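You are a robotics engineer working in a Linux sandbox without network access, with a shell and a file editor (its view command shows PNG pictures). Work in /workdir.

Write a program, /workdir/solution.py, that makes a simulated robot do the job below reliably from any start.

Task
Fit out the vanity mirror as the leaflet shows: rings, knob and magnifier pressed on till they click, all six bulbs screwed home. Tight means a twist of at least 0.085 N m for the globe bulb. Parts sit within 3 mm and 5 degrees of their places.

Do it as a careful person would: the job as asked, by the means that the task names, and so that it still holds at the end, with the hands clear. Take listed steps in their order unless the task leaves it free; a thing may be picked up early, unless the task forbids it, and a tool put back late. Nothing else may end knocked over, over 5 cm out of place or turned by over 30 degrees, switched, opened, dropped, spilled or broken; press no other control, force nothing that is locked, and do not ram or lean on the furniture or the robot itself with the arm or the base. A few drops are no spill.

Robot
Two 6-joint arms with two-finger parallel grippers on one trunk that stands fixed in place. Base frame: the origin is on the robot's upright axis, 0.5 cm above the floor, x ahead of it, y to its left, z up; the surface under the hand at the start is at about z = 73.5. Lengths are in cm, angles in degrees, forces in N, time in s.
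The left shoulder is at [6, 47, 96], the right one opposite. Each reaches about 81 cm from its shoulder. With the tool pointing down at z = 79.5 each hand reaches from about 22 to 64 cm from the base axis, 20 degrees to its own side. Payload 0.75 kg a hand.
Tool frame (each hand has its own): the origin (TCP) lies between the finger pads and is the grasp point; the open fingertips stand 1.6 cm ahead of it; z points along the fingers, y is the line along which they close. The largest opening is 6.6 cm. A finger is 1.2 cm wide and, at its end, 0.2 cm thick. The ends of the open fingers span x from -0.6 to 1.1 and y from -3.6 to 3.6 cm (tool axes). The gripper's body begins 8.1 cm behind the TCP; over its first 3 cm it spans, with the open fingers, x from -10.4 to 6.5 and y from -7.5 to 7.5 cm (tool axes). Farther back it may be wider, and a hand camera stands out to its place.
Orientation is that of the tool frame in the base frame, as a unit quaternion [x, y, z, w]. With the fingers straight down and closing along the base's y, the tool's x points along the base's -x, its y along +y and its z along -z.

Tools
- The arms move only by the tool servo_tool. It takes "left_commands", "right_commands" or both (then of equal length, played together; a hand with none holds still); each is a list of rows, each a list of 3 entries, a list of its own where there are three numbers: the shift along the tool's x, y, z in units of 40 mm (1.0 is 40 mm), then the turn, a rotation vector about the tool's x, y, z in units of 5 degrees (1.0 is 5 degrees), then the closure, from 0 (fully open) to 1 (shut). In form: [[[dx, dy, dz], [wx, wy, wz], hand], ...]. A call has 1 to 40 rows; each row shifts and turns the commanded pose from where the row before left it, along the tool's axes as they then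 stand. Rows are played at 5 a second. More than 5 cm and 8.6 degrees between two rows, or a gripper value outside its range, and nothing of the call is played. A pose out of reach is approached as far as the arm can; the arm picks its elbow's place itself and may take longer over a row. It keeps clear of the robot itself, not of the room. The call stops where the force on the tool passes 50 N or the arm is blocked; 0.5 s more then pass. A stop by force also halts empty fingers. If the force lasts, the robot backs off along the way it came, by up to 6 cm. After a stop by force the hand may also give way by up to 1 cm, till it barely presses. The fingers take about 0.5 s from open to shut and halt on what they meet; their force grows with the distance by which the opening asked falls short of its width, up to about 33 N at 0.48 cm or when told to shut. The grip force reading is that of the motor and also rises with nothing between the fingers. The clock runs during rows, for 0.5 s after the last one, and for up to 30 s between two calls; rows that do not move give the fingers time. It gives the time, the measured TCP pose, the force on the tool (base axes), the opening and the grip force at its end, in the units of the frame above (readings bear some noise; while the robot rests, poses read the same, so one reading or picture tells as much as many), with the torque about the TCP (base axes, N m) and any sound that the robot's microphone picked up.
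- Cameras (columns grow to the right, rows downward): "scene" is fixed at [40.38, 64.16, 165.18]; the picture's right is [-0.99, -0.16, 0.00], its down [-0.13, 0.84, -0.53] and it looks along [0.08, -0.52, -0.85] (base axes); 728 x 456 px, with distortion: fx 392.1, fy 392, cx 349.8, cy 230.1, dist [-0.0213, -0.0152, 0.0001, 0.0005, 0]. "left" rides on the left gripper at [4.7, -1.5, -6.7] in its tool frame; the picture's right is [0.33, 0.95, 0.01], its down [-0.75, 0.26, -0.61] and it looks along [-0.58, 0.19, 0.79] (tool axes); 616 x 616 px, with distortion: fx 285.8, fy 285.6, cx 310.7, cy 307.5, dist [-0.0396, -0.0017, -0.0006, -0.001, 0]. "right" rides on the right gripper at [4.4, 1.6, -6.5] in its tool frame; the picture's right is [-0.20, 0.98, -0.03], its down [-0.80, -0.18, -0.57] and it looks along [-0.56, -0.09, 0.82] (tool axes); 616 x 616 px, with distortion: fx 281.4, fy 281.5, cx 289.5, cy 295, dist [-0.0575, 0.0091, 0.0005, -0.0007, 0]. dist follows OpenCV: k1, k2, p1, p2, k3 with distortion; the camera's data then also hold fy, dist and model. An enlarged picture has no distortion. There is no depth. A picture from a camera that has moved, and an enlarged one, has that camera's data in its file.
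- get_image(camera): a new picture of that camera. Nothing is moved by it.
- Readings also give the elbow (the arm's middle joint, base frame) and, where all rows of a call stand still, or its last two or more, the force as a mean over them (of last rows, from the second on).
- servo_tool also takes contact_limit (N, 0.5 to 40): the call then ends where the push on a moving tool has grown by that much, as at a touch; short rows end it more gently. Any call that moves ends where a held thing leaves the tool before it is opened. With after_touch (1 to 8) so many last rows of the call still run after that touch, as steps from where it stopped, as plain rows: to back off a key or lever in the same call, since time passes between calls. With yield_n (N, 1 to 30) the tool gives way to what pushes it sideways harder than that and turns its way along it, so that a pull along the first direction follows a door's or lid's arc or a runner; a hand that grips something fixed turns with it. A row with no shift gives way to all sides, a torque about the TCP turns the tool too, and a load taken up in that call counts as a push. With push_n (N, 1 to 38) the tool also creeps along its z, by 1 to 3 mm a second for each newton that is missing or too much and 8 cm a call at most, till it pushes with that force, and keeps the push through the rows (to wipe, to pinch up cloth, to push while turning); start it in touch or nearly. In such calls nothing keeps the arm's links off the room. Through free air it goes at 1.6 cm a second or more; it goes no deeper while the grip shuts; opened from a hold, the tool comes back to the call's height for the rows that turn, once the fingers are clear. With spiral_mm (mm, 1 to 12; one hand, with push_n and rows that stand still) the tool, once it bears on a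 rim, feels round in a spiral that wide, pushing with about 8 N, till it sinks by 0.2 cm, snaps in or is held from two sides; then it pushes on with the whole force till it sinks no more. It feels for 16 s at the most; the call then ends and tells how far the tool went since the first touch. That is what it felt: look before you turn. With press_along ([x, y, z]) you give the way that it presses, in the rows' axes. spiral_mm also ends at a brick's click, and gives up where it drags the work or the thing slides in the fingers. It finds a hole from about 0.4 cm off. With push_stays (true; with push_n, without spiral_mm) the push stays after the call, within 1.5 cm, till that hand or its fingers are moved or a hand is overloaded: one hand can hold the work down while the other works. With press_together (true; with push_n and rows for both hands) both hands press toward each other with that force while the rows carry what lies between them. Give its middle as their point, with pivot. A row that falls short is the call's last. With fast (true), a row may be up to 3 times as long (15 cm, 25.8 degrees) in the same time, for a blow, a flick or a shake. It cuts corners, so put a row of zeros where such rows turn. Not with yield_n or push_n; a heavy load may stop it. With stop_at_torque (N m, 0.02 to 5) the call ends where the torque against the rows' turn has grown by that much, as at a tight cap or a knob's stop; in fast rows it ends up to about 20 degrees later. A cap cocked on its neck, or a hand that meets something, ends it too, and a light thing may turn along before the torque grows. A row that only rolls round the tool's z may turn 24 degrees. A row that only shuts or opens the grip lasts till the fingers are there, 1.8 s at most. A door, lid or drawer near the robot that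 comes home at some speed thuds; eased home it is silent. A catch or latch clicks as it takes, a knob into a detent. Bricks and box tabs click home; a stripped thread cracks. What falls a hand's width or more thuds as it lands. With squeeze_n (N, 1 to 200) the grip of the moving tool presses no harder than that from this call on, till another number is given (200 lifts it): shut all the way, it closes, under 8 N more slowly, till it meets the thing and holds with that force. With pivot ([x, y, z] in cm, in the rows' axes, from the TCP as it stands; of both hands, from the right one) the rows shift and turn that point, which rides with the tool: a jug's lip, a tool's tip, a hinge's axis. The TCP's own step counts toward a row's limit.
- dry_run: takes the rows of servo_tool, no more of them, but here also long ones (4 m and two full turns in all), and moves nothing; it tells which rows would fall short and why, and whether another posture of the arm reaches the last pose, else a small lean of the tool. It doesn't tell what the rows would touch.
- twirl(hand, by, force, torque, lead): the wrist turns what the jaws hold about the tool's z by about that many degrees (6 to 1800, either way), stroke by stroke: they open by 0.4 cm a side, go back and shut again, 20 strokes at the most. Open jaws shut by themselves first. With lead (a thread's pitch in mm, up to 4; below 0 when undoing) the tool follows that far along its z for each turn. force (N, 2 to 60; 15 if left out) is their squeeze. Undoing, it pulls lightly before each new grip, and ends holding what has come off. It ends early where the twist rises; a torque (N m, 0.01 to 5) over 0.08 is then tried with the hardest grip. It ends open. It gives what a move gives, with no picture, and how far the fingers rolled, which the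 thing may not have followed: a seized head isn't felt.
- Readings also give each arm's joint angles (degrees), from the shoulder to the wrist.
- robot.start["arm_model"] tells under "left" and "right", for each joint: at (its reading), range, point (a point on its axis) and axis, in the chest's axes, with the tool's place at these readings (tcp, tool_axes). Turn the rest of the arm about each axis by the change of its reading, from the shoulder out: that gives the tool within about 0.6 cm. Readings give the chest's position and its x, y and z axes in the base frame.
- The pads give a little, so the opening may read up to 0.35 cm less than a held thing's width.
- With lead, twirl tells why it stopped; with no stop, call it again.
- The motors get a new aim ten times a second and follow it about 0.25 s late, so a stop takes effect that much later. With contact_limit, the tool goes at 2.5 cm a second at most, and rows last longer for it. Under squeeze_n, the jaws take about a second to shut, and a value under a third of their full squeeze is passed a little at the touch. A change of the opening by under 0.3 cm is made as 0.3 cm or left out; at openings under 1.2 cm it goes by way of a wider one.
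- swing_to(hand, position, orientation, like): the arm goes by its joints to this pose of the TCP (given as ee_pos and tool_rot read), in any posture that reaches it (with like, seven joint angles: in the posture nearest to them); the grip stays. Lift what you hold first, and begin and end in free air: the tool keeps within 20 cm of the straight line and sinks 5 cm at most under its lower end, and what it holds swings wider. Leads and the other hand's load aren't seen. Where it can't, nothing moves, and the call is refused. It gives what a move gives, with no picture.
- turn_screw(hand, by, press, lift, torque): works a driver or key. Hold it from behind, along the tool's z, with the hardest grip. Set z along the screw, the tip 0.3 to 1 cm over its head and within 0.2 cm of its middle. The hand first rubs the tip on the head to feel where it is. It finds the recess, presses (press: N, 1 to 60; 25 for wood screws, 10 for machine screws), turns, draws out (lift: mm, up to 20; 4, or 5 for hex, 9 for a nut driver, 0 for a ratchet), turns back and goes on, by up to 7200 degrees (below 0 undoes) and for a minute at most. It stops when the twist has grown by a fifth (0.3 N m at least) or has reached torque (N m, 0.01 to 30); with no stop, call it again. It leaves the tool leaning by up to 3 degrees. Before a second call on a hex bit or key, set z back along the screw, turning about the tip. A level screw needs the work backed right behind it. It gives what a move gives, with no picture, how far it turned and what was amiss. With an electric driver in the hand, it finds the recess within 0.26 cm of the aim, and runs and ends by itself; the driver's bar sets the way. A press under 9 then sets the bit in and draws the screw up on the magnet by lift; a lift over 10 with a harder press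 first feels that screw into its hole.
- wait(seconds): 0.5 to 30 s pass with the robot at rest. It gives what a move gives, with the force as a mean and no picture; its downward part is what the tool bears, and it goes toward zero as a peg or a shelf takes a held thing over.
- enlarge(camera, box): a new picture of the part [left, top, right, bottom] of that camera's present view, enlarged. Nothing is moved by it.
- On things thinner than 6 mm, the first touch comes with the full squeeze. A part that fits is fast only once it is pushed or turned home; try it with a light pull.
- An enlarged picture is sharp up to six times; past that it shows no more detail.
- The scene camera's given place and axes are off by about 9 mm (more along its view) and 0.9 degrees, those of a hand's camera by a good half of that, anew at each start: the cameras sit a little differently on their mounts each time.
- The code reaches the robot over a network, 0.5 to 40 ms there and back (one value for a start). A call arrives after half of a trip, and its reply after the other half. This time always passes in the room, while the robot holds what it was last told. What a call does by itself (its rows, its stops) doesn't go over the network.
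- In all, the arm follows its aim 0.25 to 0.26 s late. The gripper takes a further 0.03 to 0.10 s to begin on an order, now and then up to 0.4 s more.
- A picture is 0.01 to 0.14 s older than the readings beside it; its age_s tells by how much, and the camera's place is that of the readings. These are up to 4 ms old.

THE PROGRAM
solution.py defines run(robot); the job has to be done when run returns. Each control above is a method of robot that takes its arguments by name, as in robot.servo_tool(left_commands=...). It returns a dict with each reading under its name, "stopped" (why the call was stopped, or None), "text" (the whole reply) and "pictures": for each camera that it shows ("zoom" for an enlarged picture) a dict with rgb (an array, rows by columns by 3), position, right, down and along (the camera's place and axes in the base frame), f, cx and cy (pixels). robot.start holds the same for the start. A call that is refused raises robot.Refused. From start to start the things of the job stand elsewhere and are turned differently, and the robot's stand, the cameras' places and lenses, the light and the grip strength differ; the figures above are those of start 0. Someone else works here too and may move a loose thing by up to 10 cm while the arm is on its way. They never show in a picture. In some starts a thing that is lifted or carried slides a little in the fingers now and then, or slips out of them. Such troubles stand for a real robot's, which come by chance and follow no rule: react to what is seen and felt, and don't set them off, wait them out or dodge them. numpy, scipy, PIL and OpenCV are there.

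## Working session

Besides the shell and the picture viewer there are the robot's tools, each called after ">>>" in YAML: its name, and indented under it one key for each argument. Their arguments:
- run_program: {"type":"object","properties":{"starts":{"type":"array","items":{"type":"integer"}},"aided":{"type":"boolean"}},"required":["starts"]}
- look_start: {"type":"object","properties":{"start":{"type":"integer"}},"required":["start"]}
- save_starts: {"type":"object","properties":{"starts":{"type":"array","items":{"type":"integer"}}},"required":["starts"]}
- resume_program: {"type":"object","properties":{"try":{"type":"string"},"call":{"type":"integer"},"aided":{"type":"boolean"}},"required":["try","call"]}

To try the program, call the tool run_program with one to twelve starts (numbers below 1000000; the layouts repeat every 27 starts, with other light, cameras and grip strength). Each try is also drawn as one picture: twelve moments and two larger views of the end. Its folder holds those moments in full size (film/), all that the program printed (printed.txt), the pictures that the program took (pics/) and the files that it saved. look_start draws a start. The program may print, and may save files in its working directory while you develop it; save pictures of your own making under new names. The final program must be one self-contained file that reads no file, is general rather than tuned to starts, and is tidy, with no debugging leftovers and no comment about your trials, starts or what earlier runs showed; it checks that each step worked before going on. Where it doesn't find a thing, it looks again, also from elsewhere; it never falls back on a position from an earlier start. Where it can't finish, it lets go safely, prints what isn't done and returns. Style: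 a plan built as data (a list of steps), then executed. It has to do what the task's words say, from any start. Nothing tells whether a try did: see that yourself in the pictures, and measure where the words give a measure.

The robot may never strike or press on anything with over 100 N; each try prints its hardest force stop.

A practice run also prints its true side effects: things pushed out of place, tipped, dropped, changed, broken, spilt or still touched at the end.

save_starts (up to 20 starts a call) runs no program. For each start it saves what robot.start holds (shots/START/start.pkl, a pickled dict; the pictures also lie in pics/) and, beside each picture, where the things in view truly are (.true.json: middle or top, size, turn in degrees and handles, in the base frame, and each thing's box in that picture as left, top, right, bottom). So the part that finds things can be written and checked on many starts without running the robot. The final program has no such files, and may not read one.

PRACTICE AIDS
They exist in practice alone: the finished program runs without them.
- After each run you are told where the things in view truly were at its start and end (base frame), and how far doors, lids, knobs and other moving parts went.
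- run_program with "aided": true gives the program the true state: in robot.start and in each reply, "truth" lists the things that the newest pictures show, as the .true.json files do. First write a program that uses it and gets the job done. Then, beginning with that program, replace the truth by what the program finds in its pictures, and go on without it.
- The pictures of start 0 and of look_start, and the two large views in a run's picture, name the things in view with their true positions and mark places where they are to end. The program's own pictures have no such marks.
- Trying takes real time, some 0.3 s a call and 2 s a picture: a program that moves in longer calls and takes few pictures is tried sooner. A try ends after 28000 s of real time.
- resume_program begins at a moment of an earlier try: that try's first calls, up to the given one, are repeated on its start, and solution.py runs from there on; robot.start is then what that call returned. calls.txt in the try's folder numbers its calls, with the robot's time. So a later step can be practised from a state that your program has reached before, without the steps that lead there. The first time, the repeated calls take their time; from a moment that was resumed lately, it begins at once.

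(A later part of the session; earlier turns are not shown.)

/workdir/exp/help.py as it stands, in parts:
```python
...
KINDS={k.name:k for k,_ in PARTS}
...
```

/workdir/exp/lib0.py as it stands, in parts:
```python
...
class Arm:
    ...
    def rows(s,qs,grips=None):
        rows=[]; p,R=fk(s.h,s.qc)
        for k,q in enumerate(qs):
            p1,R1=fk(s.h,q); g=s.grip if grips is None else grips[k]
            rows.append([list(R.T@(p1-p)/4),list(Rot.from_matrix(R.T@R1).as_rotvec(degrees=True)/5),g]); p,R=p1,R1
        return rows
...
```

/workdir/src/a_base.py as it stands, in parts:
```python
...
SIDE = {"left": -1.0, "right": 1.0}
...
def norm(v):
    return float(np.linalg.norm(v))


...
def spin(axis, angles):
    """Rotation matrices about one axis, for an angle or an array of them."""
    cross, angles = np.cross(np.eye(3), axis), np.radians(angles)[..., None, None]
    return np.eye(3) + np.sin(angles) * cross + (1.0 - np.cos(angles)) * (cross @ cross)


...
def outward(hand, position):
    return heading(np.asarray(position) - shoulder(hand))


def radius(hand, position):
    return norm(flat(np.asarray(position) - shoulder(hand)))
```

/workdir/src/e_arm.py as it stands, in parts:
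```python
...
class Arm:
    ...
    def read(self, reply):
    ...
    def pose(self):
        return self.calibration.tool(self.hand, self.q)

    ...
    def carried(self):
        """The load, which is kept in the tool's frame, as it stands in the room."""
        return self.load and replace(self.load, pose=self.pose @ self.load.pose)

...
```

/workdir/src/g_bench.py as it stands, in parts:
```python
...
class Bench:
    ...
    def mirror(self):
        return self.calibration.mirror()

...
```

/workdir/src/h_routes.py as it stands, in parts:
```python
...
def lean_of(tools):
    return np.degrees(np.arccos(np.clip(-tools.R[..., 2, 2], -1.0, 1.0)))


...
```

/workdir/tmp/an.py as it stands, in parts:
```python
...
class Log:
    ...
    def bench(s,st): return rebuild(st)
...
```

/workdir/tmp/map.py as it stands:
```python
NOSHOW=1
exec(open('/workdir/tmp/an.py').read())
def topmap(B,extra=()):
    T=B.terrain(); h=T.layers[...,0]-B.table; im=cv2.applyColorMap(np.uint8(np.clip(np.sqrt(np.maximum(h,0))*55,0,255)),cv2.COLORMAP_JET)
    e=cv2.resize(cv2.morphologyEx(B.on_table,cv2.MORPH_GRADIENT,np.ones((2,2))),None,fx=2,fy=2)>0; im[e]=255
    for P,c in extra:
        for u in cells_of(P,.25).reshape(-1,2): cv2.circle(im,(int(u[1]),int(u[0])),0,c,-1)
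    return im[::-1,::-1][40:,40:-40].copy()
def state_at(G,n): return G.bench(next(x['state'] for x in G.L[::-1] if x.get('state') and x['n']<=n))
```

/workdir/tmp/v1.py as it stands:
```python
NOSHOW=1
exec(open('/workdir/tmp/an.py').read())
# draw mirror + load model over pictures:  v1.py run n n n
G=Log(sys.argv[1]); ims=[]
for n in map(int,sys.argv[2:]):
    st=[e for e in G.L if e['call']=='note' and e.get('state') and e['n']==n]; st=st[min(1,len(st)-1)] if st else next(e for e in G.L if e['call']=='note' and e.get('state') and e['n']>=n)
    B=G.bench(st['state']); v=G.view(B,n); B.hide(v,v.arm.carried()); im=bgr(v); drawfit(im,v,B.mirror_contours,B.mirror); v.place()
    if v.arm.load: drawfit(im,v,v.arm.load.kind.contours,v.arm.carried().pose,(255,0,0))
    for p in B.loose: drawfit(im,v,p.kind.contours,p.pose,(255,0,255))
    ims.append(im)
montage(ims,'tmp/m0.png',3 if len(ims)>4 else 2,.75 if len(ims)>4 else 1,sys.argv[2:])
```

```bash
cd /workdir && cat src/e_arm.py
```

```text
# ---------------------------------------------------------------- arms

LOWEST = np.array([-170.0, -100.0, 25.0, -160.0, 10.0, -171.0])
HIGHEST = np.array([170.0, 70.0, 150.0, 160.0, 121.0, 171.0])
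EASY_MARGINS, SPARE_MARGINS = np.array([[10.0, 3.0, 12.0, 30.0, 25.0, 12.0], [4.0, 4.0, 13.0, 10.0, 7.0, 8.0]])
TUCKED, FOLDED, HOME, STRETCHED = np.array([[0.0, -15.0, 120.0, 0.0, 100.0, 0.0], [0.0, -15.0, 120.0, 0.0, 77.0, 0.0],
                                            [0.0, 2.0, 103.0, 0.0, 75.0, 0.0], [0.0, 35.0, 54.0, 0.0, 91.0, 0.0]])
WAIST, TWIST = np.eye(6)[[0, 5]]


def refined(hand, q, tool, turn_spread):
    """Joint readings made finer by a reading of the tool's pose."""
    weights = 1.0 / np.square([0.01] * 3 + [turn_spread] * 3)
    slopes, stiffness = jacobian(hand, q), np.eye(6) / 0.04 ** 2
    pull = slopes.T * weights
    return q + np.linalg.solve(pull @ slopes + stiffness, pull @ forward(hand, q).step_to(tool))


def closure_for(opening):
    return float(np.clip(1.0 - opening / FULL_OPENING, 0.0, 1.0))


def camera_pose(picture):
    left, _, right = np.linalg.svd(np.array([picture["right"], picture["down"], picture["along"]], float).T)
    return Pose(left @ right, np.array(picture["position"], float))


class Arm:
    """One arm, led along paths of joint angles. A soft joint trails its command by its friction, so each
    joint's command leads it by as much as it was last found to need in that direction."""

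    STIFFNESS = np.array([4.0, 4.5, 4.0, 2.0, 2.5, 0.3])
    USUAL_LEADS = np.array([[0.15, -0.2, 0.0, 0.2, 0.2, 0.1], [-0.15, -2.2, -0.65, -0.2, -0.35, -0.1]])
    NEGLIGIBLE = np.array([0.015, 0.015, 0.025, 0.05, 0.05, 0.1])

    def __init__(self, robot, hand, calibration):
        self.robot, self.hand, self.calibration = robot, hand, calibration
        self.closure, self.clicked, self.palette, self.load, self.shunned = 0.0, False, None, None, []
        self.read(robot.start)
        self.q = np.delete(robot.start["arm_model"][hand]["at"], 2).astype(float)
        self.command, self.way, self.leads = self.q.copy(), -np.ones(6), self.USUAL_LEADS.copy()
        self.given_mount = forward(hand, self.q).inverse() @ camera_pose(robot.start["pictures"][hand])
        self.mount = self.given_mount

    def read(self, reply):
        def reading(name):
            return np.array(reply[f"{self.hand}_{name}"], float)

        tool = Pose(Rotation.from_quat(reading("tool_rot")).as_matrix(), reading("ee_pos"))
        self.q = refined(self.hand, np.delete(reading("joint angles"), 2), tool, 0.05)
        self.force = reading("mean force" if f"{self.hand}_mean force" in reply else "wrist_force")
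        self.torque, self.opening = reading("torque"), float(reading("grip_width"))
        self.stopped = reply.get("stopped")
        self.listen(reply)

    def listen(self, reply):
        self.clicked |= any(sound in str(reply.get("heard")) for sound in ("snap", "click"))

    @property
    def pose(self):
        return self.calibration.tool(self.hand, self.q)

    @property
    def at_home(self):
        return bool(np.abs(self.q - HOME).max() < 6.0)

    def carried(self):
        """The load, which is kept in the tool's frame, as it stands in the room."""
        return self.load and replace(self.load, pose=self.pose @ self.load.pose)

    def strain(self, poses):
        """How near the arm is at each of these true tool poses to its limits, or to a posture in which something
        went wrong; infinite beyond the limits."""
        q = self.calibration.joints(self.hand, poses)
        room = np.minimum(q - LOWEST, HIGHEST - q)
        cost = 3.0 * np.sum(ramp(room, EASY_MARGINS, 0.0) ** 2, axis=-1) + (q[..., 3] / 110.0) ** 2
        for posture in self.shunned:
            cost += 4.0 * ramp(np.linalg.norm(q - posture, axis=-1), 70.0, 0.0)
        return np.where(np.all(room >= 0.0, axis=-1), cost, np.inf)

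    def joints(self, pose):
        """The joint readings for a true tool pose."""
        q = self.calibration.joints(self.hand, pose)
        if not np.all((q > LOWEST - SPARE_MARGINS) & (q < HIGHEST + SPARE_MARGINS)):
            raise Trouble(f"the {self.hand} arm cannot reach that far")
        return q

    def jump(self, goal):
        """Swings to these joint readings by the robot's own means, which also makes its command known."""
        tool = forward(self.hand, goal)
        self.read(self.robot.swing_to(hand=self.hand, position=list(tool.p), like=list(np.insert(goal, 2, 0.0)),
                                      orientation=list(Rotation.from_matrix(tool.R).as_quat())))
        self.command = np.array(goal, float)

    def send(self, commands, **options):
        """Plays commanded joint angles, one row for each; a step too long for a row is split."""
        rows, ends, before = [], [], self.command
        for command in commands:
            step = forward(self.hand, before).step_to(forward(self.hand, command))
            pieces = int(max(norm(step[:3]) / 4.5, norm(step[3:]) / 7.8)) + 1
            for end in segment(before, command, pieces + 1)[1:]:
                shift = forward(self.hand, before).inverse() @ forward(self.hand, end)
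                rows.append([list(shift.p / 4.0), list(turn_of(shift.R) / 5.0), self.closure])
                ends.append(end)
                before = end
        for first in range(0, len(rows), 40):
            self.read(self.robot.servo_tool(**{f"{self.hand}_commands": rows[first:first + 40]}, **options))
            self.command = ends[first:first + 40][-1]
            if self.stopped:
                self.command = self.q.copy()
                return False
        return True

    def lead(self):
        return np.where(self.way > 0.0, self.leads[0], self.leads[1])

    def follow(self, path, free=True, **options):
        """Moves through these joint readings and tells whether it got through unstopped. In free air it
        learns the leads."""
        start, reached, command, commands = self.q, self.q, self.command, []
        for q in path:
            moving = (np.abs(q - reached) > self.NEGLIGIBLE) | (self.way * (q - reached) > 0.0) & (reached != start)
            self.way = np.where(moving, np.sign(q - reached), self.way)
            reached = np.where(moving, q, reached)
            command = np.where(moving, reached + self.lead(), command)
            commands.append(command)
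        if not self.send(commands, **options):
            return False
        if free:
            slid = self.way * (self.q - start) > 0.3
            self.leads += slid * (self.command - self.q - self.lead()) * np.where(self.way == [[1.0], [-1.0]], 0.6, 0.2)
        return True

    def move(self, path):
        """Follows a path through free air."""
        if not self.follow(path):
            raise Trouble(f"the {self.hand} arm was stopped: {self.stopped}")

    def arc(self, start, goal):
        """The joint readings along the even way between two postures."""
        length = norm(forward(self.hand, goal).p - forward(self.hand, start).p)
        return list(segment(start, goal, int(max(length / 3.2, np.abs(goal - start).max() / 6.0)) + 2)[1:])

    def swing(self, goal):
        self.move(self.arc(self.q, goal) + [goal])

    def line(self, goal, pace):
        """The joint readings along the straight way to a pose, easing out at the end."""
        start = self.pose
        step = start.step_to(goal)
        count = int(max(norm(step[:3]) / pace, norm(step[3:]) / 5.0)) + 1
        shares = np.r_[np.arange(1, count) / count, 1.0 - 0.5 / count, 1.0 - 0.2 / count, 1.0, 1.0]
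        return [self.joints(start.nudged(share * step)) for share in shares]

    def glide(self, goal, pace=1.5):
        self.move(self.line(goal, pace))

    def raised(self, pose, by):
        """The pose lifted by as much of this as the arm can."""
        lifts = np.linspace(0.0, by, 12)
        return pose.shifted(Z * max([0.0] + [h for h in lifts if np.isfinite(self.strain(pose.shifted(Z * h)))]))

    def rise(self, by):
        self.glide(self.raised(self.pose, by), 2.0)

    def back_off(self, by):
        """Rises from a touch."""
        self.follow(self.line(self.raised(self.pose, by), 1.5), free=False)

    def grip(self, opening, squeeze=200):
        self.closure = closure_for(opening)
        self.send([self.command] * (3 if squeeze == 200 else 6), squeeze_n=squeeze)

    def roll(self, stages, squeeze):
        """Takes each stage in turn: sets the fingers to its opening, then rolls about the tool's z by its angle.
        Tells whether it got through unstopped."""
        rows = []
        for opening, angle in stages:
            waits = 0 if closure_for(opening) == self.closure else 2 if opening else 5
            count, self.closure = int(abs(angle) / 22.0) + 1, closure_for(opening)
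            for step in [0.0] * waits + [angle / count] * count + [0.0]:
                rows.append([[0.0, 0.0, 0.0], [0.0, 0.0, step / 5.0], self.closure])
            self.command = self.command + TWIST * SIDE[self.hand] * angle
        for first in range(0, len(rows), 40):
            self.read(self.robot.servo_tool(**{f"{self.hand}_commands": rows[first:first + 40]}, squeeze_n=squeeze))
            if self.stopped:
                self.command = self.q.copy()
                return False
        return True

    def feel_round(self):
        """Bears down and feels round in a spiral till what the fingers hold sinks into place."""
        rows = [[[0.0, 0.0, 0.0], [0.0, 0.0, 0.0], self.closure]] * 3
        self.read(self.robot.servo_tool(**{f"{self.hand}_commands": rows}, push_n=8, spiral_mm=3,
                                        press_along=list(-self.pose.R[2])))
        self.command = self.q.copy()

    def bear_down(self, point, force):
        """The change of the command that adds this force at a point which rests on something."""
        _, points, axes = links(self.hand, self.q)
        return np.cross(axes, point - points) @ force / 100.0 / self.STIFFNESS

    def look(self):
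        reply = self.robot.get_image(camera=self.hand)
        self.listen(reply)
        picture = reply["pictures"][self.hand]
        self.q = refined(self.hand, self.q, camera_pose(picture) @ self.given_mount.inverse(), 0.02)
        view = HandView(picture, self)
        view.place()
        return view

    def find_mount(self, views):
        """Learns from the open fingers' outline how the camera truly sits on the hand."""
        view, tool = copy.copy(views[0]), upright(np.zeros(3))
        view.image = np.max([other.image for other in views], axis=0)
        view.pose, view.covered = self.given_mount, np.zeros_like(view.covered)
        start = best_shift(view, open_fingers, tool, view.pose.R.T[:2], 1.3, 3.0, np.arange(-1.8, 1.9, 0.3))
        fit = fit_pose(view, open_fingers, tool, spread([0.6] * 3, [0.3] * 3), (12, 8, 5, 3, 2), start)
        self.mount = fit.pose.inverse() @ self.given_mount
        return fit.support


class HandView(View):
    """A picture from a hand's camera, which can be placed anew when more is known of the arm."""

    def __init__(self, picture, arm):
        super().__init__(picture)
        self.arm, self.q, self.opening = arm, arm.q, arm.opening

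    def place(self):
        tool = self.arm.calibration.tool(self.arm.hand, self.q)
        self.pose = tool @ self.arm.mount
        self.covered[:] = 0
        cover_fingers(self, tool, self.opening)
```

```bash
cd /workdir && sed -n 88,112p tmp/tr_272.txt | cut -c1-120; echo ======; sed -n 40,48p tmp/tr_292.txt | cut -c1-120; echo ...; sed -n 58,84p tmp/tr_292.txt | cut -c1-120; cat tmp/cl.py
```

```text
228   lay_down
232  mirror True 0.83 257 [-0.02 -0.   -0.   -0.01]
232  load 0.95 131 [ 0.   -0.    0.   -0.06  0.03  0.  ] w3.60
235 move 0.7 left [43.17  1.95 76.19] lean 0  
243  mirror True 0.83 350 [0.01 0.   0.01 0.02]
243  locate 0.91 [  -0.04   -0.02    0.01   -0.     -0.   -150.  ]
248  load 0.93 131 [-0.   -0.    0.02  0.4  -0.1  -0.02] w3.61
248   put_on
253  mirror True 0.88 321 [ 0.04  0.    0.   -0.02]
253  load 0.93 131 [ 0.    0.   -0.   -0.1   0.06  0.03] w3.61
255  mirror True 0.84 260 [ 0.01 -0.01 -0.01 -0.  ]
255  load 0.95 133 [ 0.01 -0.   -0.02 -0.1   0.45  0.02] w3.61
258  mirror True 0.87 284 [-0.01  0.01 -0.    0.06]
258  load 0.88 120 [-0.05  0.   -0.02 -0.74 -5.35 -0.03] w3.60
262  mirror True 0.88 312 [ 0.   -0.   -0.    0.02]
262  load 0.91 124 [-0.01  0.01  0.02 -0.42 -0.4  -0.04] w3.60
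264  mirror True 0.85 270 [ 0. -0. -0. -0.]
264  load 0.94 128 [ 0.01  0.   -0.   -0.11  0.82 -0.01] w3.60
      266 stopped in row 3 (left hand): it sank and bears again, or is held from two sides; the commanded pose is now th
268  mirror True 0.88 315 [ 0.01 -0.   -0.    0.04]
268  load 0.86 110 [ -0.14   0.01  -0.08  -1.08 -13.1   -0.17] w3.57
268   recover
268   lay_down
273  load 0.98 122 [-0.04  0.01  0.02 -0.62 -1.67 -0.22] w3.57
326  mirror True 0.98 328 [-0.03 -0.02 -0.   -0.06]
======
117  load 0.94 86 [-0.   -0.    0.   -0.02 -0.09 -0.03] w5.30
119   press
126  mirror True 0.91 509 [-0.06  0.04 -0.    0.09]
      136 None snap
138 == ring [-11.6   9. ] t 225
138 move 1.2 right [ 58.5  -40.    73.72] lean 10  
146  locate 0.84 [0.3  0.18 0.05 0.   0.   0.  ]
150   recover
200  mirror True 0.92 537 [-0.    0.02  0.   -0.14]
...
205  locate 0.88 [-0.04 -0.08  0.03  0.    0.    0.  ]
210  load 0.99 141 [-0.   -0.    0.   -0.12 -0.12  0.03] w3.67
210   put_on
215  mirror True 0.96 170 [-0.01 -0.01  0.01 -0.01]
215  load 0.94 135 [-0.   -0.    0.01  0.    0.01  0.  ] w3.67
217  mirror True 0.94 185 [-0. -0.  0. -0.]
217  load 0.94 135 [ 0.    0.   -0.   -0.09  0.07 -0.01] w3.67
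220  mirror True 0.87 163 [ 0.01 -0.01 -0.    0.04]
220  load 0.92 131 [ 0.01  0.   -0.    0.09  0.13  0.  ] w3.67
222   press
226  mirror True 0.87 263 [-0.02  0.02  0.    0.1 ]
      234 None snap
236 == ring [-11.6   0.5] t 365
236 move 2.4 right [ 35.5  -44.5   73.73] lean 15  
241  locate 0.97 [0.29 0.19 0.05 0.   0.   0.  ]
246  load 0.93 122 [-0.01 -0.   -0.02  0.11 -0.04 -0.02] w3.67
246   put_on
250  mirror True 0.89 319 [ 0.01  0.01  0.   -0.08]
250  load 0.92 121 [-0.    0.   -0.   -0.01  0.16 -0.03] w3.67
252  mirror True 0.93 329 [ 0.   -0.02  0.   -0.03]
252  load 0.96 126 [-0.    0.   -0.   -0.15 -0.04 -0.04] w3.67
255  mirror True 0.89 310 [-0.01  0.01  0.    0.03]
255  load 0.91 120 [ 0.01 -0.   -0.    0.19  0.56  0.03] w3.67
255   recover
255   lay_down
259  load 0.91 120 [-0.   -0.    0.    0.05 -0.16  0.02] w3.67
312  mirror True 0.93 535 [-0.03 -0.03  0.   -0.05]
NOSHOW=1
exec(open('/workdir/tmp/an.py').read())
# calls: cl.py RUN lo hi
G=Log(sys.argv[1]); lo,hi=map(int,sys.argv[2:4])
for n in range(lo,hi+1):
    e=G.calls[n]; r=e['r']; kw=e['kw']
    if e['call'] in('get_image','enlarge'):
        m=[t for t in r.get('truth') or [] if t['name']=='vanity mirror']; print(n,'pic',m and (m[0]['centre'],m[0]['yaw'])); continue
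    h=kw.get('hand') or ('left' if 'left_commands' in kw else 'right'); rows=kw.get(h+'_commands',[])
    st=next(x['state'] for x in G.L[::-1] if x.get('state') and x['n']<=n); B=G.bench(st); a=[x for x in B.arms if x.hand==h][0]; a.read(r); P=a.pose
    print(n,e['call'][:5],h[0],len(rows),f"roll {5*sum(x[1][2] for x in rows):.0f}",'at',B.mirror.inverse()(P.p),'F',a.force.round(),f'Tz {-a.torque@P.R[:,2]:.2f} w {a.opening:.2f} g {r[h+"_grip_force"]:.0f}',r.get('heard') or '',(r.get('stopped') or '')[:60])
```

```bash
cd /workdir && python tmp/cl.py 035_start292 146 150; python tmp/cl.py 035_start292 250 255;  python tmp/cl.py 035_start272 254 268; cat tmp/po2.py; cat tmp/d3.py | head -40
```

```text
146 pic ([43.3, -4.1, 75.7], -179.0)
147 servo r 3 roll 0 at [-14.13  36.01   4.37] F [1. 0. 2.] Tz -0.01 w 5.00 g 0  
148 servo r 8 roll -0 at [-14.88  35.76  -0.6 ] F [-7. -1.  4.] Tz 0.04 w 5.00 g 0  
149 servo r 3 roll 0 at [-14.92  35.64  -0.61] F [-6. -1.  2.] Tz -0.02 w 0.00 g 26  
150 servo r 3 roll 0 at [-14.92  35.64  -0.61] F [ 0. -0. -0.] Tz 0.01 w 4.96 g 0  
250 pic ([43.4, -4.1, 75.7], -179.0)
251 servo r 6 roll 0 at [-10.83   0.92   5.13] F [-3. -3.  2.] Tz -0.00 w 3.67 g 33  
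252 pic ([43.4, -4.1, 75.7], -179.0)
253 servo r 6 roll -0 at [-11.1    0.8    3.48] F [-7. -5.  4.] Tz -0.00 w 3.67 g 33  
254 servo r 7 roll 0 at [-11.19   0.75   7.6 ] F [ 6.  7. -2.] Tz 0.02 w 3.67 g 33  
255 pic ([43.4, -4.1, 75.7], -179.0)
254 servo l 7 roll -0 at [-11.47   8.67   5.48] F [ 2. -2.  3.] Tz -0.01 w 3.61 g 32  
255 pic ([44.5, 5.1, 75.4], -96.0)
256 servo l 6 roll -0 at [-11.66   8.74   3.19] F [ 4. -2.  7.] Tz -0.03 w 3.60 g 32  
257 servo l 7 roll -0 at [-11.72   8.54   7.44] F [-1.  1. -4.] Tz -0.00 w 3.60 g 33  
258 pic ([44.5, 5.1, 75.4], -96.0)
259 servo l 3 roll 0 at [-11.46   8.44  10.18] F [11. -7.  0.] Tz -0.01 w 3.60 g 33  
260 swing l 0 roll 0 at [-11.47   8.44  10.2 ] F [12. -7. -1.] Tz -0.02 w 3.60 g 32  
261 servo l 4 roll 0 at [-11.57   8.46  10.26] F [ 7. -5. -2.] Tz 0.04 w 3.60 g 33  
262 pic ([44.5, 5.1, 75.4], -96.0)
263 servo l 7 roll 0 at [-11.44   8.48   5.29] F [ 3. -1.  2.] Tz 0.01 w 3.60 g 33  
264 pic ([44.5, 5.1, 75.4], -96.0)
265 servo l 6 roll -0 at [-11.58   8.52   3.17] F [-6.  4.  4.] Tz -0.02 w 3.60 g 32  
266 servo l 3 roll 0 at [-11.56   8.57   2.75] F [-2.  2.  9.] Tz 0.02 w 3.57 g 31  stopped in row 3 (left hand): it sank and bears again, or is
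267 servo l 8 roll 0 at [-11.47   8.68   9.02] F [-1.  0. -4.] Tz -0.03 w 3.57 g 31  
268 pic ([44.5, 5.1, 75.4], -96.0)
NOSHOW=1
exec(open('/workdir/tmp/an.py').read())
# first descents: believed offset in (radial, tangential), depth, force
for run in sys.argv[2:]:
    G=Log(run); print('==',run); cur=None
    for e in G.L:
        t=e.get('tag')
        if t=='>put_on': cur=e; rows=[]; hand=e['args'][1][1]; step=e['args'][2]
        elif cur and t=='<sight_mirror':
            B=G.bench(e['state']); a=[x for x in B.arms if x.hand==hand][0]; c=a.carried().pose; S=B.mirror(step[2]); o=c.p-S; k=KINDS[step[1]]
            if k.entering+1<o[2]<k.entering+3 and G.calls[e['n']+1]['call']=='servo_tool':
                a.read(G.calls[e['n']+1]['r']); o=(a.carried().pose.p-S)@spin(Z,outward(hand,S)); rows.append(f"[{o[0]*10:.1f} {o[1]*10:.1f} z{(o[2]-k.entering)*10:.1f} F{a.force[2]:.0f}]")
        elif cur and t in('<put_on','!put_on'):
            if step[1][0] in sys.argv[1] and rows: print(cur['n'],step[1][:4],hand[0],round(float(lean_of(a.pose))),*rows)
            cur=None
exec(open('/workdir/tmp/map.py').read())
G=Log(sys.argv[1]); B=state_at(G,int(sys.argv[2])); st=[s for s in B.plan if not s.placed][0]; r=Router(B,st)
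m=r.best_move(); p=m.part; print(m.cost,m.arm.hand)
for a,_,H,c in r.picks_of(p):
    h=H[c.argmin()]; print(p.pose.p,len(c),c.min(),h.inverse().p,-h.R[2],a.joints(p.pose@h),lean_of(p.pose@h))
```

```bash
cd /workdir && for r in 270 271 274 291; do python tmp/an.py 035_start$r 0 2000 > tmp/tr_$r.txt; done; echo == 270; grep -v "mirror True\| load 0.9\|load 1.0\|bulb_h\|tighten\|screw" tmp/tr_270.txt | sed -n 8,50p | cut -c1-110;  echo == 291; grep -B8 -A1 "recover" tmp/tr_291.txt | cut -c1-110
```

```text
== 270
92 move 3.6 right [ 64.5  -22.5   73.54] lean 38  
98  locate 0.88 [-0.12  0.17  0.1   0.    0.    0.  ]
103  load 0.89 78 [-0.02  0.03 -0.01 -0.12  0.17  0.08] w5.24
103   put_on
108  load 0.86 75 [-0.   -0.02  0.02  0.06  0.06 -0.04] w5.24
111  load 0.85 74 [-0.    0.02 -0.01 -0.25 -0.15  0.21] w5.24
114  load 0.86 75 [ 0.   -0.   -0.   -0.03  0.21  0.04] w5.24
118  load 0.89 76 [ 0.   -0.01  0.    0.21  0.11 -0.19] w5.24
121  load 0.84 73 [-0.    0.01 -0.01 -0.14 -0.09  0.13] w5.24
      123 stopped in row 3 (right hand): it sank and bears again, or is held from two sides; the commanded pos
124  load 0.50 45 [0. 0. 0. 0. 0. 0.] w5.24
126   press
      140 None snap
142 == ring [11.6  9. ] t 234
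142 move 2.5 right [ 43.5  -25.5   73.54] lean 30  
150  locate 0.97 [ 0.2  -0.01  0.02  0.    0.    0.  ]
155   put_on
176  load 0.87 126 [-0.   -0.    0.01  0.05 -0.15 -0.03] w3.67
178   press
      187 None snap
189 == ring [11.6  0.5] t 301
189 move 0.9 right [ 58.   -17.5   73.54] lean 10  
194  locate 0.86 [0.27 0.03 0.03 0.   0.   0.  ]
199   put_on
208  load 0.87 118 [ 0.01 -0.   -0.01 -0.22  1.05  0.04] w3.56
210   press
215 !press the ring sits askew
215   recover
264 == ring [11.6  0.5] t 405
264 move 7.5 right [50.77 -4.42 76.69] lean 20  
269  locate 0.45 [  0.11  -0.28   0.08   0.     0.   102.75]
274  load 0.33 48 [0. 0. 0. 0. 0. 0.] w3.58
274   put_on
274   recover
274   lay_down
278  load 0.23 34 [0. 0. 0. 0. 0. 0.] w3.58
331 == ring [11.6  0.5] t 503
331 move 2.0 right [ 54.5  -36.5   73.58] lean 15  
336  locate 0.98 [0.14 0.09 0.   0.   0.   0.  ]
341   put_on
349  load 0.89 116 [ 0.01  0.   -0.   -0.06  0.38  0.05] w3.58
      360 stopped in row 3 (right hand): it sank and bears again, or is held from two sides; the commanded pos
361  load 0.87 98 [-0.05  0.01 -0.04 -0.53 -5.08 -0.17] w3.56
== 291
506  load 0.47 29 [-0.02 -0.03  0.02 -1.3   2.73  1.8 ] w3.66
509  mirror True 0.89 174 [ 0.    0.01  0.   -0.02]
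509  load 0.49 39 [ 0.13  0.04 -0.03  1.24 -1.24 -1.81] w3.66
512  mirror True 0.95 181 [ 0.01  0.03  0.   -0.06]
512  load 0.50 38 [0. 0. 0. 0. 0. 0.] w3.66
516  mirror True 0.84 283 [-0.   -0.    0.    0.03]
516  load 0.53 32 [-0.08 -0.05 -0.01 -2.3  -7.45 -0.22] w3.66
517 !line the left arm cannot reach that far
517   recover
517   lay_down
```

```bash
cd /workdir && python tmp/cl.py 035_start270 203 215 | cut -c1-120; cat > tmp/tt.py <<'E'
NOSHOW=1
exec(open('/workdir/tmp/an.py').read())
# tt.py RUN name x y r lo hi : truth of things near a place
G=Log(sys.argv[1]); name=sys.argv[2]; x,y,r=map(float,sys.argv[3:6]); lo,hi=map(int,sys.argv[6:8]); last=None
for n in range(lo,hi+1):
    T=[{k:v for k,v in t.items() if k not in('name','box','boxes')} for t in G.calls[n]['r'].get('truth') or [] if name in t['name'] and math.hypot(t['centre'][0]-x,t['centre'][1]-y)<r]
    if T and str(T)!=last: print(n,T); last=str(T)
E
python tmp/tt.py 035_start270 ring 50.8 -4.4 6 203 280 | cut -c1-220; rm -f tmp/m0.png; python tmp/v1.py 035_start270 208 215 269 274
```

```text
203 pic ([52.8, 6.6, 75.6], -102.0)
204 servo r 8 roll 0 at [11.45  0.51  5.4 ] F [2. 2. 2.] Tz 0.02 w 3.56 g 33  
205 pic ([52.8, 6.6, 75.6], -102.0)
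206 servo r 6 roll 0 at [11.43  0.63  3.39] F [-6. -5.  5.] Tz 0.09 w 3.56 g 33  
207 servo r 3 roll 0 at [11.51  0.42  2.03] F [ 2. -3. 10.] Tz -0.07 w 3.56 g 33  
208 pic ([52.6, 6.5, 75.6], -103.0)
209 servo r 3 roll 0 at [11.03  0.25  1.77] F [ -2. -11.  10.] Tz 0.11 w 4.84 g 0  
210 servo r 8 roll -1 at [10.34 -1.63  6.54] F [ 2.  1. -4.] Tz 0.03 w 4.96 g 0  
211 servo r 5 roll -1 at [10.78 -1.43 10.41] F [ 9.  9. -1.] Tz 0.02 w 4.96 g 0  
212 swing r 0 roll 0 at [11.95  0.01 10.36] F [ 0.  0. -3.] Tz -0.01 w 4.96 g 0  
213 servo r 4 roll 0 at [12.69  1.   10.03] F [-3. -3.  1.] Tz -0.06 w 4.96 g 0  
214 pic ([52.5, 6.6, 75.6], -103.0)
215 servo r 4 roll -1 at [11.61  0.97  8.71] F [-8. -8. -0.] Tz 0.01 w 4.96 g 0  
203 [{'centre': [50.8, -4.7, 85.8], 'size': [3.8, 3.6, 1.3], 'yaw': -60.0, 'tilt': 0, 'foot_top_z': [85.1, 86.4]}]
205 [{'centre': [50.6, -4.8, 80.2], 'size': [3.8, 3.6, 1.3], 'yaw': -60.0, 'tilt': 0, 'foot_top_z': [79.5, 80.8]}]
208 [{'centre': [50.5, -4.9, 76.8], 'size': [3.8, 3.6, 1.3], 'yaw': -63.0, 'tilt': 1, 'foot_top_z': [76.1, 77.5]}]
214 [{'centre': [50.1, -4.5, 77.7], 'size': [3.8, 3.6, 1.3], 'yaw': -71.0, 'tilt': 36, 'foot_top_z': [75.8, 79.7]}]
274 [{'centre': [49.7, -4.6, 82.2], 'size': [3.8, 3.6, 1.3], 'yaw': -70.0, 'tilt': 35, 'foot_top_z': [80.3, 84.1]}]Traceback (most recent call last):
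  File "/workdir/tmp/v1.py", line 7, in <module>
    B=G.bench(st['state']); v=G.view(B,n); B.hide(v,v.arm.carried()); im=bgr(v); drawfit(im,v,B.mirror_contours,B.mirror); v.place()
                              ~~~~~~^^^^^
  File "<string>", line 10, in view
KeyError: 'camera'
```

View /workdir/tmp/m0.png

```text
The path /workdir/tmp/m0.png does not exist. Please provide a valid path.
```

```bash
cd /workdir && cat > tmp/rl.py <<'E'
NOSHOW=1
exec(open('/workdir/tmp/an.py').read())
# hand jump at release
for run in sorted(glob.glob('runs/'+sys.argv[1]+'*')):
    G=Log(run); out=[]; felt=-9
    for e in G.L:
        t=e.get('tag')
        if t=='<feel_round': felt=e['n']; st=bool(G.calls[felt]['r'].get('stopped'))
        if t=='>release':
            h=e['args'][1][1]; n=e['n']; r1=G.calls[n+1]['r']; r0=next(G.calls[k]['r'] for k in range(n,0,-1) if h+'_ee_pos' in G.calls[k]['r'])
            d=(np.array(r1[h+'_ee_pos'])-r0[h+'_ee_pos'])@Rotation.from_quat(r0[h+'_tool_rot']).as_matrix()
            if abs(d[1])>.15 or n-felt<3: out.append(f"{n}{'F'+'ns'[st] if n-felt<3 else ''}:{d[1]*10:.1f}/{norm(d)*10:.1f}")
    print(run[-3:],*out)
E
python tmp/rl.py 035
```

```text
270 124Fs:-0.9/1.1 208Fn:4.8/5.5 361Fs:0.4/0.6 509Fs:0.3/0.5 572Fs:0.0/0.0 996:1.8/1.9
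271 154Fs:-0.8/2.6 219Fs:-0.7/0.8 393:-1.6/1.6 547Fs:0.3/0.6 598Fs:-0.1/0.1 799Fs:-0.2/0.3 1086:-1.9/2.6 1153:-2.2/2.3
272 438Fs:0.1/0.1 825:-2.2/2.3
273 204:1.6/4.1
274 134Fs:-0.3/0.5 395Fs:0.4/0.5 476Fs:-0.3/0.3
275 336:1.7/1.8 501Fs:-0.3/0.3 838:1.7/1.8
276 244:1.9/2.1
278 426Fs:0.2/0.2 620:-2.0/2.8
285 122Fs:-0.5/0.7 163Fs:-1.5/1.7 261Fs:0.2/1.1 293Fs:0.3/0.5 374:-4.6/4.6
291 150Fs:-0.2/0.7 185Fs:0.5/0.6 359:-1.9/2.0 595:-2.0/2.5 897:1.7/1.9 979:-2.6/4.9
292 78Fs:-0.6/0.6 386Fs:0.0/0.5 504Fs:-0.0/0.1 791:-1.6/3.7
293 79Fs:-0.6/0.6 256Fs:0.0/0.0
```

```bash
cd /workdir && sed -n 205,209p runs/035_start270/calls.txt | cut -c1-300; python - <<'E'
NOSHOW=1
import sys
exec(open('/workdir/tmp/an.py').read())
G=Log('035_start270'); print({k:v for k,v in G.calls[207]['r'].items() if not k.startswith(('left','chest'))})
E
python tmp/cl.py 035_start285 369 377 | cut -c1-120; python tmp/cl.py 035_start291 975 982 | cut -c1-120;  cat exp/e17.py; grep -n "def revive" -A14 exp/help.py
```

```text
205 319.3 s get_image
206 321.1 s servo_tool
207 339.2 s servo_tool
208 339.2 s get_image
209 340.7 s servo_tool
{'stopped': None, 't': 339.2, 'right_ee_pos': [51.0, -5.33, 78.11], 'right_tool_rot': [-0.309, 0.949, 0.031, 0.058], 'right_wrist_force': [-12.3, -20.9, 11.7], 'right_mean force': [2.22, -2.75, 9.59], 'right_torque': [0.03, -0.15, -0.08], 'right_grip_width': 3.56, 'right_grip_force': 32.9, 'right_joint angles': [42.6, 62.9, 0.0, 39.5, 0.5, 70.1, 6.4], 'right_elbow': [27.6, -27.1, 104.39], "right joints allow a turn about the tool's z of": [160.0, -180.0], 'the right tool went since the first touch': [-0.32, -0.07, -0.02], 'pictures': {}}
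369 pic ([47.6, -6.7, 75.4], 175.0)
370 servo l 33 roll -182 at [ 3.87 -1.95  5.64] F [-3.  3.  1.] Tz -0.00 w 3.56 g 13  
371 swing l 0 roll 0 at [ 3.84 -1.92  5.65] F [-5.  6.  1.] Tz -0.04 w 3.56 g 12  
372 servo l 4 roll -0 at [ 3.75 -1.94  5.81] F [ 6. -7. -2.] Tz 0.01 w 3.56 g 13  
373 pic ([47.6, -6.7, 75.4], 175.0)
374 servo l 8 roll -3 at [ 3.76 -2.07  1.76] F [ 2. -3.  6.] Tz -0.01 w 3.56 g 13  
375 servo l 3 roll 0 at [ 3.34 -2.23  1.82] F [ 5. -4.  7.] Tz 0.00 w 5.13 g 0  
376 servo l 7 roll -0 at [ 4.28 -3.33  5.67] F [ 6. -8. -2.] Tz 0.02 w 5.16 g 0  
377 servo l 5 roll -0 at [ 4.55 -3.46  8.5 ] F [-0.  1. -3.] Tz 0.00 w 5.16 g 0  
975 servo l 15 roll 95 at [-3.72  2.81  6.03] F [-10.   9.   0.] Tz -0.01 w 3.87 g 12  
976 swing l 0 roll 0 at [-3.72  2.81  6.03] F [-9. 10. -0.] Tz 0.02 w 3.87 g 13  
977 servo l 4 roll 0 at [-3.69  2.64  6.69] F [ 7. -8. -3.] Tz 0.00 w 3.87 g 12  
978 pic ([50.7, -2.8, 75.8], -12.0)
979 servo l 8 roll -2 at [-3.55  2.79  2.63] F [ 2. -1.  2.] Tz -0.03 w 3.87 g 13  
980 servo l 3 roll 0 at [-3.71  2.89  2.19] F [-1.  1.  2.] Tz -0.01 w 5.19 g 0  
981 servo l 7 roll 1 at [-3.95  3.29  6.77] F [-0.  0. -4.] Tz 0.06 w 5.19 g 0  
982 servo l 3 roll 0 at [-3.92  3.28  6.82] F [-0.  0. -3.] Tz 0.05 w 6.57 g 0  
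def main(robot):
    f=revive(robot,'032_start243',189)
    for a in f.arms: a.read(robot.start); a.clicked=False
    attempt(f.recover, robot)
    for step in [s for s in f.plan if not s.done][:3]:
        f.begin_afresh()
        for _ in range(5):
            if attempt(lambda: f.carry_out(step), robot): print('done',robot.n); break
            attempt(f.recover, robot)
    attempt(f.let_go,robot)
15:def revive(robot,run,n):
16-    L=pickle.load(open(f'/workdir/runs/{run}/log.pkl','rb')); B=rebuild([e for e in L if e.get('state') and e['n']==n][-1]['state']); FIT[0]=B
17-    for a in B.arms: a.robot=robot
18-    robot.n=n; return B
```

```bash
cd /workdir && grep -v "mirror True\| load 0.9\|load 1.0\|bulb_h\|tighten\|screw" tmp/tr_271.txt | sed -n 20,75p | cut -c1-120; echo == 274; grep -B3 -A3 "recover" tmp/tr_274.txt | grep -v "mirror True" | cut -c1-110
```

```text
173  load 0.75 70 [-0.01 -0.01  0.04  0.15 -0.24 -0.15] w5.12
176  load 0.75 69 [ 0.01  0.   -0.01 -0.01  0.13  0.02] w5.12
179  load 0.75 68 [-0.   -0.    0.01  0.05 -0.01 -0.02] w5.12
183  load 0.78 74 [ 0.02  0.02 -0.05  0.05  0.53 -0.03] w5.12
186  load 0.82 76 [ 0.   -0.    0.   -0.02  0.    0.03] w5.12
189  load 0.74 70 [ 0.02 -0.    0.   -0.08  2.1   0.07] w5.12
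193  load 0.72 68 [ 0.01 -0.   -0.05  0.07  0.21 -0.05] w5.12
196  load 0.79 75 [-0.02 -0.    0.07 -0.08 -0.5   0.1 ] w5.12
199  load 0.82 78 [ 0.01 -0.   -0.    0.09  0.32 -0.1 ] w5.12
203  load 0.75 72 [-0.01 -0.    0.01  0.01 -0.15 -0.03] w5.12
206  load 0.73 70 [ 0.01 -0.   -0.01  0.04  0.19  0.02] w5.12
209  load 0.83 79 [-0.01  0.    0.01  0.01 -0.   -0.  ] w5.12
213  load 0.74 70 [ 0.   -0.   -0.02  0.08 -0.   -0.02] w5.12
216  load 0.79 75 [ 0.    0.01  0.01 -0.11  0.09  0.11] w5.12
      218 stopped in row 3 (right hand): it sank and bears again, or is held from two sides; the commanded pose is now t
219  load 0.58 55 [-0.04 -0.01  0.08 -0.26 -1.51  0.29] w5.12
221   press
      230 None snap
232 == ring [-11.6  -8. ] t 378
232 move 2.5 right [ 43.   -31.    74.58] lean 30  
238  locate 0.98 [-0.06 -0.08  0.01  0.    0.    0.  ]
243   put_on
      262 stopped in row 3 (right hand): it sank and bears again, or is held from two sides; the commanded pose is now t
264   recover
264   lay_down
322 == ring [-11.6  -8. ] t 521
322 move 2.6 right [50.    3.   77.19] lean 30  
327  locate 0.97 [-0.08  0.17  0.02  0.    0.    0.  ]
332   put_on
      381 stopped in row 3 (right hand): it sank and bears again, or is held from two sides; the commanded pose is now t
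383  load 0.55 77 [ 0.11 -0.04 -0.07  0.16 14.01 -0.19] w3.54
395   press
      411 None snap
413 == ring [-11.6   0.5] t 653
413 move 0.9 right [ 60.   -22.5   74.59] lean 10  
418  locate 0.85 [0.31 0.02 0.01 0.   0.   0.  ]
422   recover
472 == ring [-11.6   0.5] t 726
472 move 0.9 right [ 31.5  -10.5   74.59] lean 10  
477 !locate the ring is no longer where it was
477   recover
527 == ring [-11.6   0.5] t 802
527 move 0.9 right [31.5  -0.5  74.59] lean 10  
532  locate 0.83 [ 0.24 -0.12  0.    0.    0.    0.  ]
537   put_on
      546 stopped in row 3 (right hand): it sank and bears again, or is held from two sides; the commanded pose is now t
549   press
      559 None snap
561 == ring [-11.6   9. ] t 868
561 move 0.7 right [ 52.   -23.    74.59] lean 0  
566  locate 0.98 [ 0.3   0.17 -0.03  0.    0.    0.  ]
571   put_on
      597 stopped in row 3 (right hand): it sank and bears again, or is held from two sides; the commanded pose is now t
598  load 0.79 107 [ 0.01 -0.    0.01  0.1   1.    0.05] w3.54
600   press
      608 None snap
== 274
58 == knob [  4. -10.] t 90
58 move 0.7 right [ 34.   -22.    74.02] lean 0  
63 !locate the knob is no longer where it was
63   recover
--
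      404 None snap
406 == ring [-11.6  -8. ] t 617
406 !best_move no ring lies where it can be taken
406   recover
```

```bash
cd /workdir && python tmp/po2.py kmr 035_start271 035_start270 035_start272 035_start292 2>&1 | cut -c1-260
```

```text
== 035_start271
143 knob l 31 [-0.3 -0.3 z-2.7 F5]
169 magn r 48 [0.9 1.3 z1.5 F1] [2.4 0.3 z0.3 F6] [1.5 -0.6 z-0.4 F4] [2.8 -1.0 z0.6 F2] [1.0 0.6 z-0.8 F8]
243 ring r 38 [1.7 0.3 z-1.4 F5] [0.5 0.5 z-1.4 F4]
332 ring r 58 [1.2 1.2 z-2.1 F7] [1.2 1.0 z-1.5 F6] [0.9 -1.1 z-0.8 F8] [1.2 -0.9 z-0.5 F7] [0.9 0.2 z-1.1 F5] [0.6 -0.3 z-5.6 F3]
537 ring r 11 [0.7 -0.5 z-1.0 F13]
571 ring r 4 [1.3 2.6 z0.1 F9] [1.7 0.2 z-1.1 F10] [0.7 0.4 z-1.1 F10]
702 ring l 19 [-0.4 0.2 z-3.2 F2]
763 ring l 18 [2.4 -0.4 z-0.3 F7] [2.6 -0.0 z-0.8 F8] [2.5 0.6 z-0.7 F9] [1.4 -0.1 z-1.1 F11]
826 ring r 51 [2.9 0.3 z0.1 F3] [1.4 -0.8 z-1.5 F7] [3.9 0.1 z0.9 F2] [-0.6 -0.8 z-3.9 F3]
== 035_start270
68 knob r 20 [0.4 -0.8 z-5.0 F2]
103 magn r 41 [1.0 -0.6 z-0.6 F6] [0.8 -0.5 z-0.6 F6]
155 ring r 30 [3.4 1.3 z0.3 F4] [-0.6 -0.5 z-6.6 F2]
199 ring r 10 [-0.3 -0.1 z-1.4 F5]
341 ring r 17 [1.5 2.2 z-0.0 F5] [0.1 0.9 z-1.3 F5]
409 ring l 30 [-0.6 -0.3 z-3.8 F2]
446 ring r 0 [-0.4 -0.1 z-5.1 F2]
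500 ring l 10 [0.6 -0.6 z-1.5 F4]
545 ring l 9 [1.6 -0.1 z-0.8 F6] [1.8 0.3 z-0.5 F8] [0.8 0.3 z-1.2 F6]
== 035_start272
68 knob r 0 [0.6 0.9 z-2.8 F4]
105 magn r 20 [-0.1 0.5 z-4.0 F2]
135 ring r 10 [-0.5 -0.4 z-6.9 F0]
166 ring r 1 [-0.2 0.2 z-5.9 F2]
197 ring r 0 [-0.1 0.2 z-4.8 F3]
248 ring l 6 [1.3 1.8 z-1.6 F7] [0.3 0.8 z-1.3 F4]
336 ring l 1 [0.4 2.6 z-0.0 F14] [-0.1 1.1 z-1.4 F5] [0.2 0.5 z-4.3 F1]
411 ring l 1 [0.7 2.2 z-0.4 F11] [1.7 1.2 z-0.0 F9] [0.5 0.5 z-1.2 F9]
485 ring l 6 [1.8 -0.0 z-1.7 F7] [-0.7 -0.1 z-4.3 F3]
== 035_start292
68 knob r 16 [0.5 0.7 z-2.2 F4]
106 magn r 31 [0.3 -0.4 z-5.5 F2]
210 ring r 10 [0.4 -0.4 z-3.8 F2]
246 ring r 14 [0.9 -0.4 z-0.5 F4]
322 ring r 15 [-0.4 -0.9 z-4.6 F1]
359 ring r 0 [1.1 0.3 z-0.4 F13] [1.2 -0.2 z-0.5 F18] [0.4 0.7 z-1.1 F13]
412 ring r 38 [-0.0 0.1 z-4.9 F2]
456 ring r 0 [-0.4 -0.4 z-4.6 F3]
493 ring r 30 [0.6 0.2 z-1.2 F7]
```

```bash
cd /workdir && cat > tmp/po3.py <<'E'
NOSHOW=1
exec(open('/workdir/tmp/an.py').read())
S_=[]
for run in [r for p in sys.argv[1:] for r in sorted(glob.glob('runs/'+p+'*'))]:
    try: G=Log(run)
    except Exception: continue
    cur=None
    for e in G.L:
        t=e.get('tag')
        if t=='>put_on': cur=e; rows=[]; hand=e['args'][1][1]; step=e['args'][2]
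        elif cur and t=='<sight_mirror':
            B=G.bench(e['state']); a=[x for x in B.arms if x.hand==hand][0]; c=a.carried().pose; S=B.mirror(step[2]); o0=c.p-S; k=KINDS[step[1]]
            if k.entering+1<o0[2]<k.entering+3 and G.calls[e['n']+1]['call']=='servo_tool':
                Rr=spin(Z,outward(hand,S)); q0=a.q
                a.read(G.calls[e['n']+1]['r']); o=(a.carried().pose.p-S)@Rr; rows.append([*o[:2]*10,(o[2]-k.entering)*10,*(o0@Rr)[:2]*10,float(lean_of(a.pose)),radius(hand,S),SIDE[hand]])
        elif cur and t in('<put_on','!put_on'):
            if rows: S_.append((step[1],np.array(rows)))
            cur=None
pickle.dump(S_,open('tmp/po3.pkl','wb'))
for kinds in(('ring',),('knob','magnifier'),('bulb',)):
    A=[r for k,r in S_ if k in kinds]; F=np.array([r[0] for r in A]); P=np.array([[*r[i,:3],*r[i+1,:3]] for r in A for i in range(len(r)-1)])
    print(kinds,len(A),'tries',np.bincount([len(r) for r in A]),'first mean',F[:,:3].mean(0),'sd',F[:,:3].std(0))
    if len(P)>3: print('  pairs',len(P),'mean',P.mean(0),'slope',[np.polyfit(P[:,i],P[:,3+i],1) for i in(0,1)],'through0',[P[:,i]@P[:,3+i]/(P[:,i]@P[:,i]) for i in(0,1)])
    print('  hover->land slope',[np.polyfit(F[:,3+i],F[:,i],1) for i in(0,1)])
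E
python tmp/po3.py 032 035
```

```text
('ring',) 151 tries [  0 111  20  11   6   2   1] first mean [ 0.38  0.1  -3.01] sd [0.95 0.84 2.18]
  pairs 73 mean [ 1.53  0.55 -0.05  0.88  0.33 -1.56] slope [array([0.1 , 0.72]), array([ 0.72, -0.07])] through0 [np.float64(0.41801226773010064), np.float64(0.7099708111194802)]
  hover->land slope [array([0.18, 0.39]), array([0.36, 0.06])]
('knob', 'magnifier') 48 tries [ 0 43  3  1  0  1] first mean [ 0.33 -0.06 -3.34] sd [0.56 0.57 1.87]
  pairs 9 mean [ 1.37  0.1  -0.78  0.96 -0.15 -1.68] slope [array([0.12, 0.8 ]), array([ 0.12, -0.16])] through0 [np.float64(0.5495426881383899), np.float64(0.09195009229715746)]
  hover->land slope [array([0.16, 0.37]), array([ 0.12, -0.09])]
('bulb',) 143 tries [  0 139   4] first mean [-0.37  0.07 -4.04] sd [6.16 0.8  5.55]
  pairs 4 mean [ 1.75 -0.    0.05  0.63 -0.07 -3.92] slope [array([ 0.48, -0.21]), array([ 0.68, -0.07])] through0 [np.float64(0.37974276747523034), np.float64(0.6841013822737989)]
  hover->land slope [array([ 0.9 , -0.32]), array([0.17, 0.09])]
```

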